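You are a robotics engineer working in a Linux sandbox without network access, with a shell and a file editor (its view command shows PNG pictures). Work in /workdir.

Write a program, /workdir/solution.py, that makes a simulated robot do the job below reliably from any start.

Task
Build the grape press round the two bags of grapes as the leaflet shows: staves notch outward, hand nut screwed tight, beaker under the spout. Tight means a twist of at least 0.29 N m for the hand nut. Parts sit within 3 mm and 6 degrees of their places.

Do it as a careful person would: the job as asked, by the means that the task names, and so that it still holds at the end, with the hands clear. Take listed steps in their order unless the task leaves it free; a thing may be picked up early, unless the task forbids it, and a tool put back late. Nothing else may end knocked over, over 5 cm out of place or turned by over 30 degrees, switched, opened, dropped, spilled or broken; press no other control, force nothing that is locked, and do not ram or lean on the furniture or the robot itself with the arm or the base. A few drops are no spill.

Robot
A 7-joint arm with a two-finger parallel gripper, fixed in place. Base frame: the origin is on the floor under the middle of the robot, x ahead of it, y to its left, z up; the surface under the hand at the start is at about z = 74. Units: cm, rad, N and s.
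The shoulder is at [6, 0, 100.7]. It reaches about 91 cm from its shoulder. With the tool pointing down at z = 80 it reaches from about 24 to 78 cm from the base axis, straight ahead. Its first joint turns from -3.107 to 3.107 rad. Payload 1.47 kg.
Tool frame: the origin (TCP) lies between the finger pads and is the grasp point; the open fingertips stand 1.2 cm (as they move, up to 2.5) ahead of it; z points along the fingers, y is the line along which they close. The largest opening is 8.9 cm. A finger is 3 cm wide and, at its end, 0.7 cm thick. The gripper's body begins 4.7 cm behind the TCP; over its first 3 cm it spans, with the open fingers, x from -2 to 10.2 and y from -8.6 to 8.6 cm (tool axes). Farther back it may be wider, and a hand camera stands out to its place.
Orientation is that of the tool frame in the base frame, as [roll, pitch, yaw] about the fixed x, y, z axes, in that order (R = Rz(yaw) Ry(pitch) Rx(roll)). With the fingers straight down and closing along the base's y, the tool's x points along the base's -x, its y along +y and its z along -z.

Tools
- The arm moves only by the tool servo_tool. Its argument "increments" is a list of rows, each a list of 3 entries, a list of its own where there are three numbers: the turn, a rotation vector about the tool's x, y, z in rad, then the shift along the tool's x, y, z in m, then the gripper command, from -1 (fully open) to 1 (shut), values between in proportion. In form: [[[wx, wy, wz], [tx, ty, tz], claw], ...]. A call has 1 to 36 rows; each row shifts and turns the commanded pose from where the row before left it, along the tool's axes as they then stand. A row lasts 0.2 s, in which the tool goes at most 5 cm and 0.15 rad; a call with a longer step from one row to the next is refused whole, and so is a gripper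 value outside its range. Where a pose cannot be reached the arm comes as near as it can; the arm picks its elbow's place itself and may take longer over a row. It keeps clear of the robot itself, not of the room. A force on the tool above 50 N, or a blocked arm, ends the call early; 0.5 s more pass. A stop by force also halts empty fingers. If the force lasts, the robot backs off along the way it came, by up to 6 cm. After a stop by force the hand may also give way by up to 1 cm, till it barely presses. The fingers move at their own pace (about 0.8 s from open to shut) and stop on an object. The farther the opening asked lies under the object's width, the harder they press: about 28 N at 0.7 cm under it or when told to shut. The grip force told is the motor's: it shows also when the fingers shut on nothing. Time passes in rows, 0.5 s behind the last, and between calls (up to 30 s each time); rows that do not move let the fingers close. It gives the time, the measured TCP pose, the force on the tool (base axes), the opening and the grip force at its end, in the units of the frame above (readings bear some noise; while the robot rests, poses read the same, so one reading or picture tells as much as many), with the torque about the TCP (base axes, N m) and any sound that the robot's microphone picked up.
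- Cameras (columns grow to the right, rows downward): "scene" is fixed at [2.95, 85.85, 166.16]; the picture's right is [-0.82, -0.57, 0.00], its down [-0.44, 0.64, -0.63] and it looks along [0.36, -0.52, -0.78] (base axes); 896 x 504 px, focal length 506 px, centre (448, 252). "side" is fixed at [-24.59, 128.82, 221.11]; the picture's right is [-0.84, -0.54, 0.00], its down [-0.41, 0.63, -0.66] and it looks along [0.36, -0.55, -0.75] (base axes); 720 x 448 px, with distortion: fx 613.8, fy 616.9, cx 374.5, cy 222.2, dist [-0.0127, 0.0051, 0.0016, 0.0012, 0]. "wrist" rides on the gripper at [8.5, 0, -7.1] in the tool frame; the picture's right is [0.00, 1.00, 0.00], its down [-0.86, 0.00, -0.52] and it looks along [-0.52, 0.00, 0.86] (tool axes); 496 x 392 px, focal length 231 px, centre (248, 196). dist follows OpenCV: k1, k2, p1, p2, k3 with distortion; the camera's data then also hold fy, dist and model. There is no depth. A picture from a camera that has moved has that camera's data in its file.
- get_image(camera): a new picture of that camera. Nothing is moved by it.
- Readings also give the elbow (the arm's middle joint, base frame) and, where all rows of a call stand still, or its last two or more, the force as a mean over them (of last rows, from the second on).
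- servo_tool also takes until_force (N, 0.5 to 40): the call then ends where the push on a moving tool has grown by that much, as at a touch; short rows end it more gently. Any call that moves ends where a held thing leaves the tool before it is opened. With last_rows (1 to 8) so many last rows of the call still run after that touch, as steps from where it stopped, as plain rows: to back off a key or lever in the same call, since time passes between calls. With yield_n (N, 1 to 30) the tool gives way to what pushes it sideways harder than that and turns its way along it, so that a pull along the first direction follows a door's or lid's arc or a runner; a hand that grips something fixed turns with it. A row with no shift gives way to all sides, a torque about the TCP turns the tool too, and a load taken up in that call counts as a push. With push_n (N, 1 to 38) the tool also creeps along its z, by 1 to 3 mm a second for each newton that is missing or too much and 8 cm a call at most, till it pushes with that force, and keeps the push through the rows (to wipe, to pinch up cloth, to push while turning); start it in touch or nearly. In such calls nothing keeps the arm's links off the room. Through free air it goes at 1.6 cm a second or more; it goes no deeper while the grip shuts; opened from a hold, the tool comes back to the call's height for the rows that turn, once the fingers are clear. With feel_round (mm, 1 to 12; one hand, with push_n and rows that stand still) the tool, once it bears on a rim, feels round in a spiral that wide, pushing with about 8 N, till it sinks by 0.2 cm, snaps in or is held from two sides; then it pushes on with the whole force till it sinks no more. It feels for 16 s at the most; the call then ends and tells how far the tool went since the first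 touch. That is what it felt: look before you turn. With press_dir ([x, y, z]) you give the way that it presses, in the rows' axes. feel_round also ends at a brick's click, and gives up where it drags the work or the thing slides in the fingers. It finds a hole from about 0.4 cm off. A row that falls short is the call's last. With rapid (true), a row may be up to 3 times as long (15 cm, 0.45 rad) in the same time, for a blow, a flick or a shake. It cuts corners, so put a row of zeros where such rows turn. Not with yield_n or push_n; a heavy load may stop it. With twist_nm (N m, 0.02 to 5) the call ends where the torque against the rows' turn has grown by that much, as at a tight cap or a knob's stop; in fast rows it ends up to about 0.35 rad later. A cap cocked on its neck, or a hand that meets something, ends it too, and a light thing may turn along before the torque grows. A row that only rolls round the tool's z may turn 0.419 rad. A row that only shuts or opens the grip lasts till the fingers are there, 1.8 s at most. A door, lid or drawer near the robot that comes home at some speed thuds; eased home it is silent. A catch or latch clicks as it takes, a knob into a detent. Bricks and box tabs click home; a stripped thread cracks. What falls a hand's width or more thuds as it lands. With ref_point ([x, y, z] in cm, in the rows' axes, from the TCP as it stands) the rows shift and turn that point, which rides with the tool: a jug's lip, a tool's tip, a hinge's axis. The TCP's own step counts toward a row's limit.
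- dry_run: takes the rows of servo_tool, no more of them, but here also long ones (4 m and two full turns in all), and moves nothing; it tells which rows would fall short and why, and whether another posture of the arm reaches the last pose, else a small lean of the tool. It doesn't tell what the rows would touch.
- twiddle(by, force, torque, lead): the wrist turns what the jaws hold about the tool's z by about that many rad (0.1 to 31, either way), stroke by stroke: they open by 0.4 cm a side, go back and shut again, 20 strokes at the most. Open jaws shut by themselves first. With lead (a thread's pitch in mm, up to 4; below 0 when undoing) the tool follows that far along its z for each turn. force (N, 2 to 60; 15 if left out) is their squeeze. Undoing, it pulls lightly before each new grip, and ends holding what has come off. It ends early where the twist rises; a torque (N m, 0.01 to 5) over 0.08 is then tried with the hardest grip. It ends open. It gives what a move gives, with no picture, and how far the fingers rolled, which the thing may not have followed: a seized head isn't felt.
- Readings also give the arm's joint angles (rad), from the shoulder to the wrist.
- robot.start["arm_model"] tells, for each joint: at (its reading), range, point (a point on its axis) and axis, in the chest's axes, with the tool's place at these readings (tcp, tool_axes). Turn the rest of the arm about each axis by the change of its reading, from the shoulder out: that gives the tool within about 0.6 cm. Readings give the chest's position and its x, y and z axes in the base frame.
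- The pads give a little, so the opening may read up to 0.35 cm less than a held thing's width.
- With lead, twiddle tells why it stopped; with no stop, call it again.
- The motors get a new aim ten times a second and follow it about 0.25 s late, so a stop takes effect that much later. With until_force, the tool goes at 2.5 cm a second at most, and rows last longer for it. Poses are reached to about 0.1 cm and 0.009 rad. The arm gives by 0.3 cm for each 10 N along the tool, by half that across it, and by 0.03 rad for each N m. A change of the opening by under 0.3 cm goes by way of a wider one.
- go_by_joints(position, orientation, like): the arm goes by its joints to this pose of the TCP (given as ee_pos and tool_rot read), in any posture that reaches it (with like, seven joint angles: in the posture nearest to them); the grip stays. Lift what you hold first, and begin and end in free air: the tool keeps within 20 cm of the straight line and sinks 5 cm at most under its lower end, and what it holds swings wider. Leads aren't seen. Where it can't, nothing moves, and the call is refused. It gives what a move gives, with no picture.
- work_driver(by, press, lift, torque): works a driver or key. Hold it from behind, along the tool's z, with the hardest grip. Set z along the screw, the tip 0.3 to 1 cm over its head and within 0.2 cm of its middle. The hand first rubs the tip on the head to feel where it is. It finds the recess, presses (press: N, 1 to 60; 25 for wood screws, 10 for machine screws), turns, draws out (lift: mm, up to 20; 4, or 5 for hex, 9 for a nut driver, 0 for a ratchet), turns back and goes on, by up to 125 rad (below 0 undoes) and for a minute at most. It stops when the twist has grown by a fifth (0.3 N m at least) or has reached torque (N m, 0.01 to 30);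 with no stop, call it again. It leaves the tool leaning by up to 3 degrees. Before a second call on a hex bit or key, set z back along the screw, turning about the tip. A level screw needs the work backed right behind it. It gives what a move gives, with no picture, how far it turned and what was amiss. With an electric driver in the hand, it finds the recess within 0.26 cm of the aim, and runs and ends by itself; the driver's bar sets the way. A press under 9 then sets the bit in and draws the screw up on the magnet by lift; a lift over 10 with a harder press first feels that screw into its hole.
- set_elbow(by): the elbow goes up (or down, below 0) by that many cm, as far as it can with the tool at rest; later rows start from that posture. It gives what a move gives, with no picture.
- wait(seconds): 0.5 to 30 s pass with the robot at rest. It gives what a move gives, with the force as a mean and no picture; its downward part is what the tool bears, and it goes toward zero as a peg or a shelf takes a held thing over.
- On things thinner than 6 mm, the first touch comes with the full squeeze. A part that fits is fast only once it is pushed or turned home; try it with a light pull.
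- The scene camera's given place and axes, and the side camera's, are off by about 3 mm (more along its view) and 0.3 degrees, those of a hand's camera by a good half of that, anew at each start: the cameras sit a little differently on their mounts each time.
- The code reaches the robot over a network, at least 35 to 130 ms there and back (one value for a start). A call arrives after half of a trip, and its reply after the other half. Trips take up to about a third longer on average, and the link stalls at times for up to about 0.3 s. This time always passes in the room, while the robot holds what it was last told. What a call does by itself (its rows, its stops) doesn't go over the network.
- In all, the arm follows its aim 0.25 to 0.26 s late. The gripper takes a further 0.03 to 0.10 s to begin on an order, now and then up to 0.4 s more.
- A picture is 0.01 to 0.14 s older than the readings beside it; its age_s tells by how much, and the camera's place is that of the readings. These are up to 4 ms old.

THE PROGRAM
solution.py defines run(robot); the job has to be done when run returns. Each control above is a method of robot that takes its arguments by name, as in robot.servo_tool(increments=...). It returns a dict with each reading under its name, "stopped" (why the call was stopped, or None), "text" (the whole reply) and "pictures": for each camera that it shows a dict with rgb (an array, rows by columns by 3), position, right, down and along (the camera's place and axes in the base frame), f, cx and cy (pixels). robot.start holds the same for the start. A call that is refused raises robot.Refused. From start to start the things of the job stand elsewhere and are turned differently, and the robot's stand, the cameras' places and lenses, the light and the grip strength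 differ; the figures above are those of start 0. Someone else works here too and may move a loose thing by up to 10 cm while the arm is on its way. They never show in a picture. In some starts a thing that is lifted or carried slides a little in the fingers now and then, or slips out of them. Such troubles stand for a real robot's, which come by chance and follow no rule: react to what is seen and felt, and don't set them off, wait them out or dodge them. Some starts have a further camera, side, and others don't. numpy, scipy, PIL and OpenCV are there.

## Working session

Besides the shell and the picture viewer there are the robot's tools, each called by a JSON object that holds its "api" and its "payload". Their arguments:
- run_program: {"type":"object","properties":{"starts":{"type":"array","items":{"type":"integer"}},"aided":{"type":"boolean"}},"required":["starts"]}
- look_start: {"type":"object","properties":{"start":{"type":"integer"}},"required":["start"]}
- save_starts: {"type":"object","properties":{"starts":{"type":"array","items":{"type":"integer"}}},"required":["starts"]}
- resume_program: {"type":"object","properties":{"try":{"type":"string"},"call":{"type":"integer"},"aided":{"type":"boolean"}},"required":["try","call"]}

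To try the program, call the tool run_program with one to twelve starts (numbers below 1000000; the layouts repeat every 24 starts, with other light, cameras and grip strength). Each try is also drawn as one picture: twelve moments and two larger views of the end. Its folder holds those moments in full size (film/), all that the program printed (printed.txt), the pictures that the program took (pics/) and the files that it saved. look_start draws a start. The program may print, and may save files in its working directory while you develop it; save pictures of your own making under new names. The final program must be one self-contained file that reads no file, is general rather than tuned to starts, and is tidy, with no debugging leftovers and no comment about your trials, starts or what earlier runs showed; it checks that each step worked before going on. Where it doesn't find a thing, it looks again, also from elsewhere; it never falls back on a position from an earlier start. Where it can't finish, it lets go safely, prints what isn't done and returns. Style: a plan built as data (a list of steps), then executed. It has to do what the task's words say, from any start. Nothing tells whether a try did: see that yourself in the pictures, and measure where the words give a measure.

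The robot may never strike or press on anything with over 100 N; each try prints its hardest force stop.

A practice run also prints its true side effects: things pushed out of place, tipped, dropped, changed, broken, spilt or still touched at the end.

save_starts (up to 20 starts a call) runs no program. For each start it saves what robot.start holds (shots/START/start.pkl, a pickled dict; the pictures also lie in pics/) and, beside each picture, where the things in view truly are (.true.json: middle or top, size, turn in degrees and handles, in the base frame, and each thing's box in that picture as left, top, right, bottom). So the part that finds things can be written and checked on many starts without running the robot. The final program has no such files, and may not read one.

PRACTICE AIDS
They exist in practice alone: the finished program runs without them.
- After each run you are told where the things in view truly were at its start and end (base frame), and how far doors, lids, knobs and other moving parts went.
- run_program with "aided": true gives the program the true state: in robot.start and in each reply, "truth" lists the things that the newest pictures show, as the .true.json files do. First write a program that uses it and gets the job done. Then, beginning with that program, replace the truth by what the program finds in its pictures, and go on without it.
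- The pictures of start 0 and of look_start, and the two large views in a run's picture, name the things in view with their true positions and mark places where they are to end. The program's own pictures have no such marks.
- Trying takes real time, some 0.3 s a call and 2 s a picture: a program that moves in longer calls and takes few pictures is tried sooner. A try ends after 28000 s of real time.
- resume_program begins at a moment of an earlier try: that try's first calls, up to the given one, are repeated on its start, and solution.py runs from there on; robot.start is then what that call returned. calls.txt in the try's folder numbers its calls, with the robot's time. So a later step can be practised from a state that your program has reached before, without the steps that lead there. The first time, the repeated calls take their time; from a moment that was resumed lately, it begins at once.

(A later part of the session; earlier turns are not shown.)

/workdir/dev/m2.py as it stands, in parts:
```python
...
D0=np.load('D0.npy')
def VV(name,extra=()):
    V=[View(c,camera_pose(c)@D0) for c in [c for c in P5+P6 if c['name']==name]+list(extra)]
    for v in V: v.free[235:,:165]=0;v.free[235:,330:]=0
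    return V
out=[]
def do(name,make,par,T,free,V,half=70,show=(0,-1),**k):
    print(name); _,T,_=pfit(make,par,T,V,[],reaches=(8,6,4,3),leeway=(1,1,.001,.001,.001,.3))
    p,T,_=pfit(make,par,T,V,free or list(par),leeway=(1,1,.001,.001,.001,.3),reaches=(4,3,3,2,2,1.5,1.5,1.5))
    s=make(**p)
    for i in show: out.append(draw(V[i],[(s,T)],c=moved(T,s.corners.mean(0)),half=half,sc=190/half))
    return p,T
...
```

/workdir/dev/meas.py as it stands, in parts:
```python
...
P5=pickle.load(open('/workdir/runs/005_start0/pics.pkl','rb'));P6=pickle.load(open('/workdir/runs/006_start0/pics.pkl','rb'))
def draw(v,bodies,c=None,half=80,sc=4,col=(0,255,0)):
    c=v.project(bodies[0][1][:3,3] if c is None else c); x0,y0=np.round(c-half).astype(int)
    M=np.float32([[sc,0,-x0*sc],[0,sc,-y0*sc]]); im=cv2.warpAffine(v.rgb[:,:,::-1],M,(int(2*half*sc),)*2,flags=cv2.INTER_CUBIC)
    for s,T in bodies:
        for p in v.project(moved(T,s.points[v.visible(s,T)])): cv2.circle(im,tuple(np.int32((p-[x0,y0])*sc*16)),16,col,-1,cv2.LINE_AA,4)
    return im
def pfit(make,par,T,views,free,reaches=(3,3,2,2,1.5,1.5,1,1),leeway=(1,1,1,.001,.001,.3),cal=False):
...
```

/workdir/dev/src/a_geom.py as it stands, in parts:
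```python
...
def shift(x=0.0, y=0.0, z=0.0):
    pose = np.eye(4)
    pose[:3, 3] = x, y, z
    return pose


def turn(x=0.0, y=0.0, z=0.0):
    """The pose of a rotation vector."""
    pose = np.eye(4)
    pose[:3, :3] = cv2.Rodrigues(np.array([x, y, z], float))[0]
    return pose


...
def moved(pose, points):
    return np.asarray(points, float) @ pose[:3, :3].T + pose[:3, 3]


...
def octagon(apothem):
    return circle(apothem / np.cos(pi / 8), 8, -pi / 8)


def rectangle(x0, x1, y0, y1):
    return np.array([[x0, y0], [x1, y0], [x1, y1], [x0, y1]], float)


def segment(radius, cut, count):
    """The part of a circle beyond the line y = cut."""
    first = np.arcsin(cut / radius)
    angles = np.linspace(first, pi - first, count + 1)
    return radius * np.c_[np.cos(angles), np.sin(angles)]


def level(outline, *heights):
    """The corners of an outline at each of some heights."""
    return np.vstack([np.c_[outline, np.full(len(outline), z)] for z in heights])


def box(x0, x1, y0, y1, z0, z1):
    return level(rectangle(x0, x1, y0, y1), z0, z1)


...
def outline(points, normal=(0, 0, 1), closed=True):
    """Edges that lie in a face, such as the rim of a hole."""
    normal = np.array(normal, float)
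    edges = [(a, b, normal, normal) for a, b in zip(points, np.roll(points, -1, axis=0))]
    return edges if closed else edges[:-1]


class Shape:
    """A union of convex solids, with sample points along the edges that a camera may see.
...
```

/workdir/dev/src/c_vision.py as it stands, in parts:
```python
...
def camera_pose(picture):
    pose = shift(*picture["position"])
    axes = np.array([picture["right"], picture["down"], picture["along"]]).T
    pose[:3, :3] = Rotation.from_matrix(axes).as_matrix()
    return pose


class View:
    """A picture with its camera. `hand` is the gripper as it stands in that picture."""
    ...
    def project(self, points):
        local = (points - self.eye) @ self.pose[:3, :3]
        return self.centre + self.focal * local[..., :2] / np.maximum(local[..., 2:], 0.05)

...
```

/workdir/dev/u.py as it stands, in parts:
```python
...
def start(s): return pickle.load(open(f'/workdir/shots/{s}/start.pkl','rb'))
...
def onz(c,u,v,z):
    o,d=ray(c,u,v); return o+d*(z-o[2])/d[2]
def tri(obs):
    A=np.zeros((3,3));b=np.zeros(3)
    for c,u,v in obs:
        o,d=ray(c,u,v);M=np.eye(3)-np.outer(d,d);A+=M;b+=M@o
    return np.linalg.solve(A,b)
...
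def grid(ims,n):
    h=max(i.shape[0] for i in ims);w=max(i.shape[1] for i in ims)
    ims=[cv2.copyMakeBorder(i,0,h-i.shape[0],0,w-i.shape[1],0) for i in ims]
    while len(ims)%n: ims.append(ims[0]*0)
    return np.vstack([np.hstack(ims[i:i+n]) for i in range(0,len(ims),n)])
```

View /workdir/v/a.png

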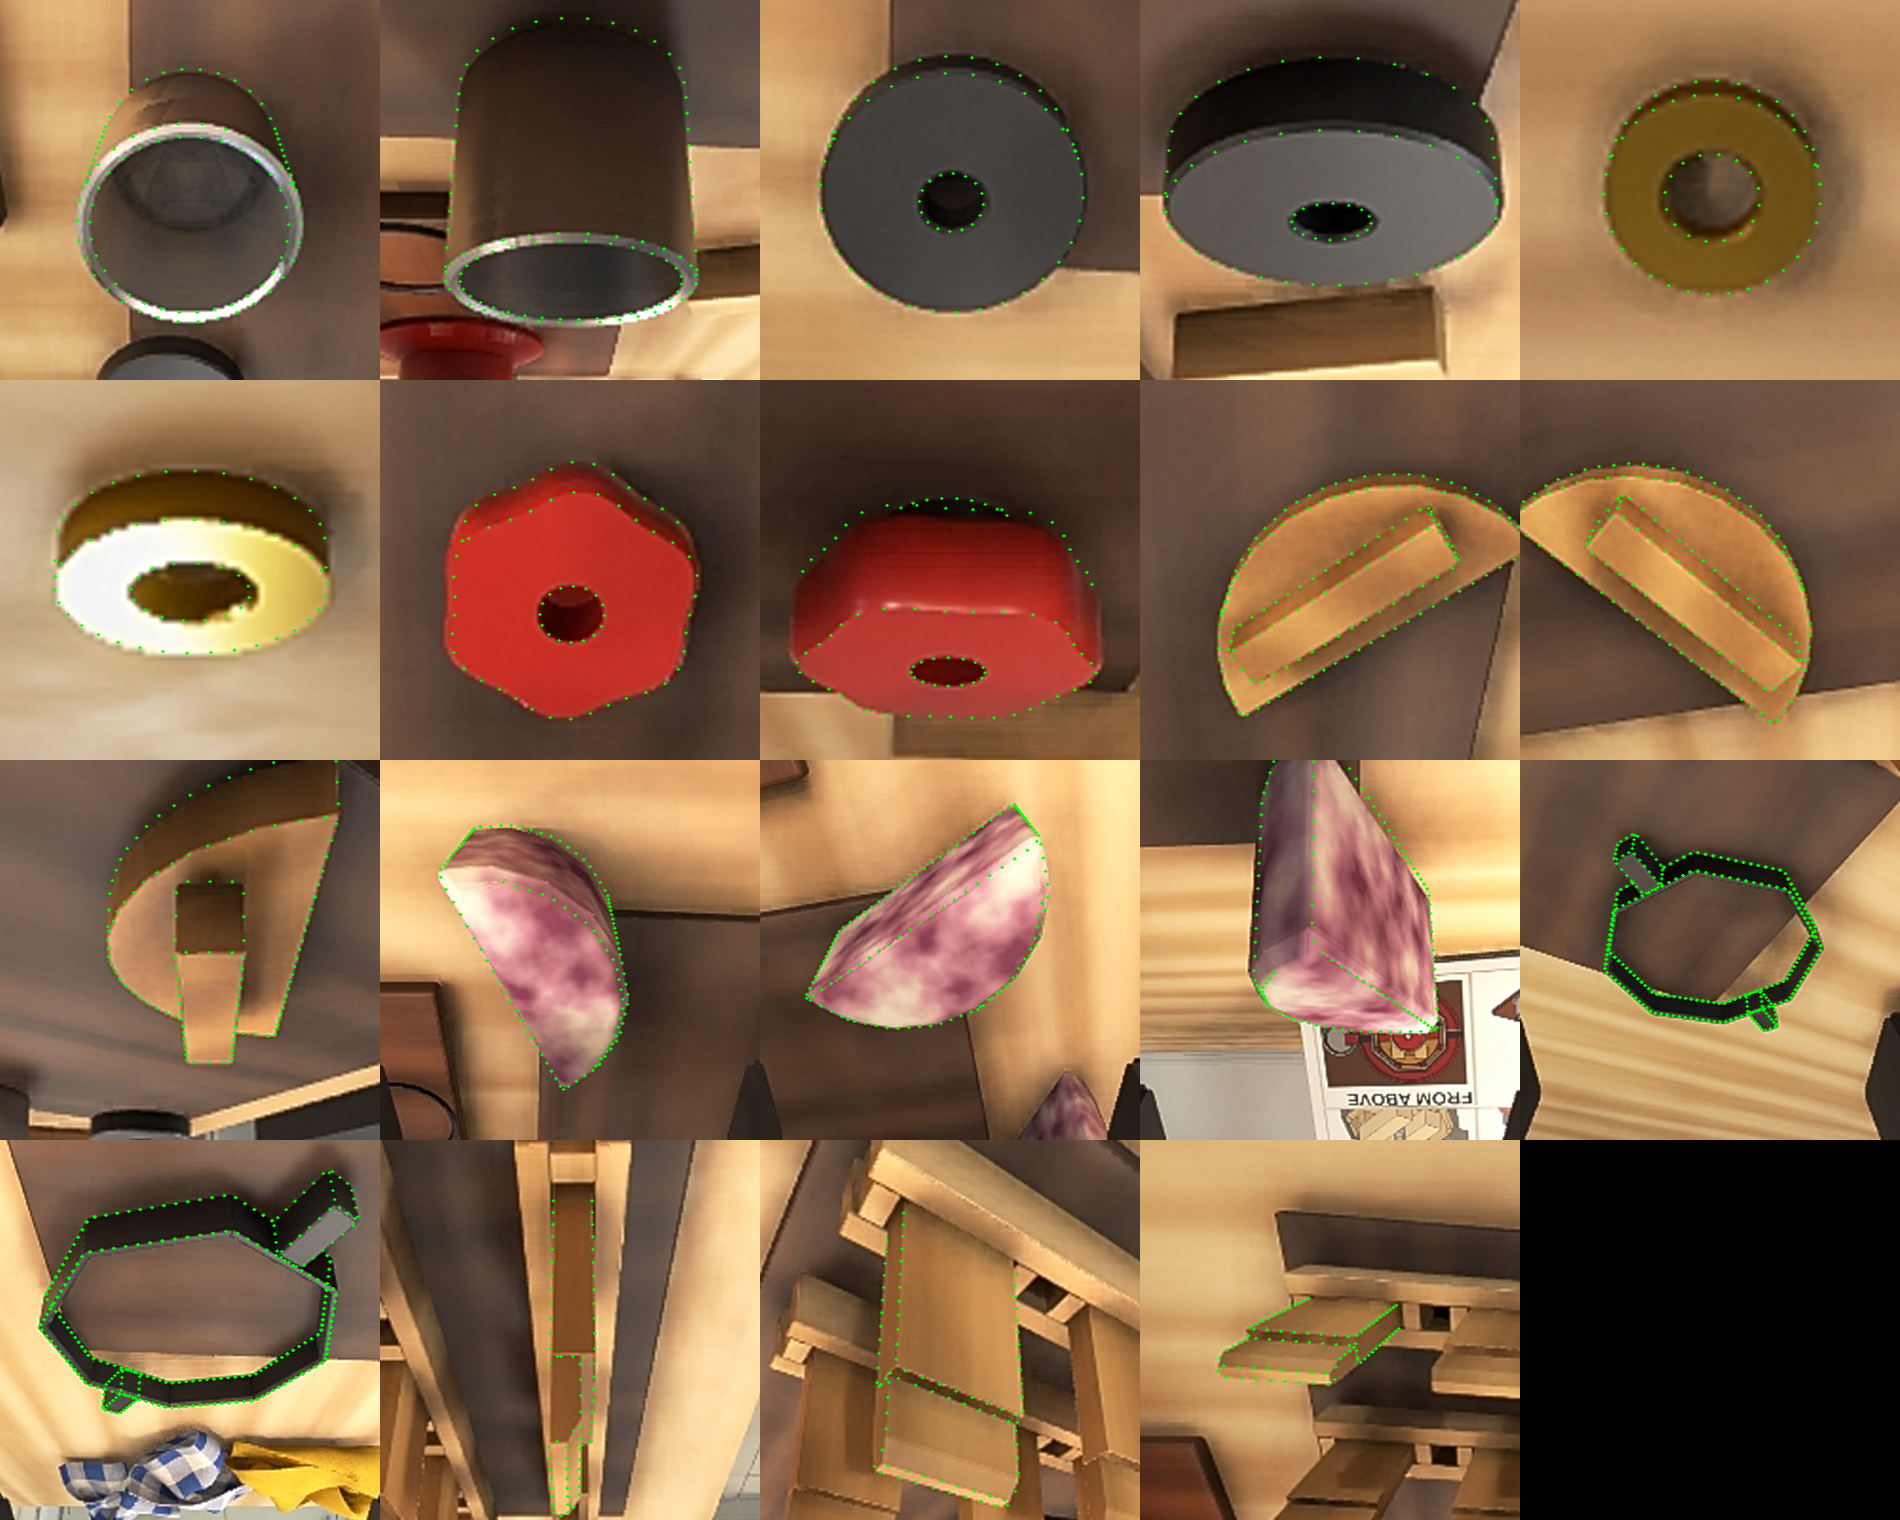

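```bash
cd /workdir/dev
cat > m3.py <<'E'
exec(open('m2.py').read().split("do('beaker'")[0])
def bag(r,c,h,H,k,n,e,r0,c0):
    return Shape([np.vstack([level(segment(r,c,n)-[0,2.65],0.4,h),level((segment(r,c,n)-[0,2.65])*(1-k/4.5)+[0,e],H),level((segment(r,c,n)-[0,2.65])*(1-r0/4.5)+[0,c0],0)])])
V=VV('bag');V1=[V[0],V[1],V[5]];V2=[V[2],V[4]]
for n in (8,9,10):
  do(f'bag{n}',lambda **k:bag(n=n,**k),dict(r=4.55,c=.75,h=5.3,H=5.8,k=.4,e=0,r0=.15,c0=0),shift(59,12.5,75.1)@turn(z=np.radians(-157)),None,V1,show=(),half=100)
  do(f'bag{n}',lambda **k:bag(n=n,**k),dict(r=4.55,c=.75,h=5.3,H=5.8,k=.4,e=0,r0=.15,c0=0),shift(62.3,-3.2,74)@turn(z=np.radians(-124)),None,V2,show=(),half=100)
def ortho(v,T,z,half,sc):
    n=int(2*half*sc);g=(np.mgrid[:n,:n]+.5)/sc-half
    return cv2.remap(v.rgb[:,:,::-1],np.float32(v.project(moved(T,np.dstack([g[1],-g[0],0*g[0]+z])))),None,cv2.INTER_CUBIC)
out.append(ortho(V[1],shift(59.05,12.6,75.1)@turn(z=np.radians(-157)),5.35,5,38))
def rack(l,yi,yo,h,bx,by0,by1,x0,x1):
    S=[];L=outline(level(rectangle(-bx,bx,by0,by1),1.1))
    for r in (-3.1,3.1):
        S+=[box(-l,l,r+yi,r+yo,1.1,h),box(-l,l,r-yo,r-yi,1.1,h)]
        for c in (-6.2,0,6.2): L+=outline(level(rectangle(c-x0,c+x0,r-yi,r+yi),h))[1::2]+outline(level(rectangle(c-x1,c+x1,r-yi,r+yi),h))[1::2]
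    return Shape(S,L,[box(c-1.7,c+1.7,r-.45,r+.45,1.1,10.3) for r in (-3.1,3.1) for c in (-9.3,-3.1,3.1,9.3)])
V=VV('rack')+VV('stave')
o=lambda i,u,v:(P5[i],40+(u%957)/2.3,(v%736)/2.3)
T=shift(34.8,61.08,74)@turn(z=np.radians(-94))
print(moved(inv(T),[tri([o(16,1148,985),o(14,219,1130)]),tri([o(12,452,16),o(13,1600,40)]),onz(*o(16,1138,910),75.1),onz(*o(16,1740,958),75.1),onz(P5[11],110+271/3.5,20+(1537-875)/3.5,75.1)]))
do('rack',rack,dict(l=11.7,yi=.55,yo=1.2,h=3.7,bx=12.85,by0=-6.1,by1=20.5,x0=.65,x1=1.3),T,None,V+[View(P6[i],camera_pose(P6[i])@D0) for i in (4,5,6,9)],show=(1,4),half=150)
def hoop(a,ai,h,l,w):
    s=[moved(turn(z=k*pi/4),level(np.vstack([octagon(a)[:2],octagon(ai)[:2]]),0,h)) for k in range(8)]
    return Shape([box(a,l,-w,w,0,h),box(-l,-a,-w,w,0,h)],sum((outline(level(octagon(x),z)) for x in (a,ai) for z in (0,h)),[]),s)
V=VV('hoop')[:2]+VV('',P5[12:14])
pfit(hoop,dict(a=6,ai=5.7,h=1.6,l=8.4,w=.6),shift(53.23,69.55,75.1)@turn(z=.973),V,['a','ai','h','l','w'],reaches=(1.5,)*4+(1,)*4)
# parts board
print('parts board',[onz(start(0)['pictures']['wrist'],u,v,75.1) for u,v in ((147,197),(296,205))],[onz(start(0)['pictures']['scene'],u,v,75.1) for u,v in ((587,195),(525,252),(416,192),(486,146))])
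# leaflet
c=P5[4];im=c['rgb'][::-1,::-1,::-1]
src=np.float32([[(u-648+.5)/2.7+130-.5,(v-540+.5)/2.7+130-.5] for u,v in ((791,716),(1163,679),(1176,935),(823,990))])
w=cv2.warpPerspective(np.ascontiguousarray(im),cv2.getPerspectiveTransform(src,np.float32([[0,0],[1013,0],[1013,760],[0,760]])),(1013,760),flags=cv2.INTER_CUBIC)
def hand(op):
    h=op/2;tip=-2.99+np.sqrt(5.5**2-(h-.9)**2);S=[]
    for s in (-1,1):
        f=np.vstack([level(rectangle(-1.5,1.5,h,h+.7),tip),level(rectangle(-1.6,1.6,h,h+1.2),tip-3.9)])
        k=np.vstack([level(rectangle(-1.6,1.6,h+.3,h+1.7),tip-3.9),box(-1.6,1.6,h+.3,h+3.2,tip-6.7,tip-5.7)])
        S+=[f*[1,s,1],k*[1,s,1]]
    return Shape(S+[box(-2,2,-4,4,-8,-4.7),box(-3.7,3.7,-5,5,-15,-8)])
def tool(c): T=shift(*c['p']);T[:3,:3]=c['R'];return T
o2=[]
for i in (25,28,30):
    c=P6[i];v=View(c,camera_pose(c)@D0);o2.append(draw(v,[(hand(c['opening']),tool(c))],c=moved(tool(c),[0,c['opening']/3,.5]),half=150,sc=380/300))
cv2.imwrite('../v/a.png',np.hstack([grid(out[:2]+o2[::2],2),w]))
E
python3 m3.py | grep -v "'r0': 0.15,\|'l': 11.7," | sed 's/  */ /g'
```

```text
bag8
{'r': 4.469, 'c': 0.781, 'h': 5.441, 'H': 5.722, 'k': 0.239, 'e': -0.078, 'r0': 0.161, 'c0': -0.057} [59.069 12.605 75.099 0.002 -0.006 -2.745] rms [0.438 0.449 0.527] sup 0.62 
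bag8
{'r': 4.366, 'c': 0.511, 'h': 5.322, 'H': 5.782, 'k': 0.63, 'e': -0.088, 'r0': 0.346, 'c0': 0.129} [62.512 -3.252 74. 0.005 0. -2.159] rms [0.48 0.491] sup 0.66 
bag9
{'r': 4.472, 'c': 0.781, 'h': 5.403, 'H': 5.716, 'k': 0.254, 'e': -0.081, 'r0': 0.191, 'c0': -0.063} [59.061 12.605 75.099 0.002 -0.006 -2.745] rms [0.567 0.447 0.566] sup 0.59 
bag9
{'r': 4.389, 'c': 0.57, 'h': 5.344, 'H': 5.743, 'k': 0.508, 'e': -0.037, 'r0': 0.467, 'c0': 0.182} [62.48 -3.19 74. 0.004 0.001 -2.161] rms [0.557 0.441] sup 0.66 
bag10
{'r': 4.573, 'c': 0.952, 'h': 5.302, 'H': 5.724, 'k': 0.307, 'e': -0.143, 'r0': 0.334, 'c0': 0.022} [58.984 12.7 75.098 0.001 -0.006 -2.739] rms [0.458 0.514 0.461] sup 0.64 
bag10
{'r': 4.263, 'c': 0.372, 'h': 5.296, 'H': 5.811, 'k': 0.753, 'e': -0.13, 'r0': 0.295, 'c0': 0.091} [62.613 -3.297 74. 0.005 -0. -2.158] rms [0.607 0.42 ] sup 0.64 
[[ -0.371 -1.292 18.713]
 [ 14.114 2.848 -7.721]
 [ 12.864 -6.102 1.1 ]
 [-12.868 -6.173 1.1 ]
 [ 12.903 23.442 1.1 ]]
rack
{'l': 11.993, 'yi': 0.558, 'yo': 1.287, 'h': 3.295, 'bx': 12.962, 'by0': -6.306, 'by1': 20.685, 'x0': 0.59, 'x1': 1.287} [34.819 61.082 73.986 0.002 -0.002 -1.639] rms [0.516 0.315 0.282 0.416 0.41 0.357 0.374 0.302 0.276 0.258 0.369] sup 0.74 
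{'a': 5.978, 'ai': 5.724, 'h': 1.526, 'l': 8.401, 'w': 0.546} [53.258 69.543 75.159 0.005 -0.002 0.973] rms [0.362 0.345 0.612 0.365] sup 0.74 
parts board [array([ 57.696, -14.469, 75.1 ]), array([59.56 , 15.114, 75.1 ])] [array([ 26.035, -10.235, 75.1 ]), array([29.95 , 15.075, 75.1 ]), array([62.544, 13.522, 75.1 ]), array([ 57.387, -12.111, 75.1 ])]
```

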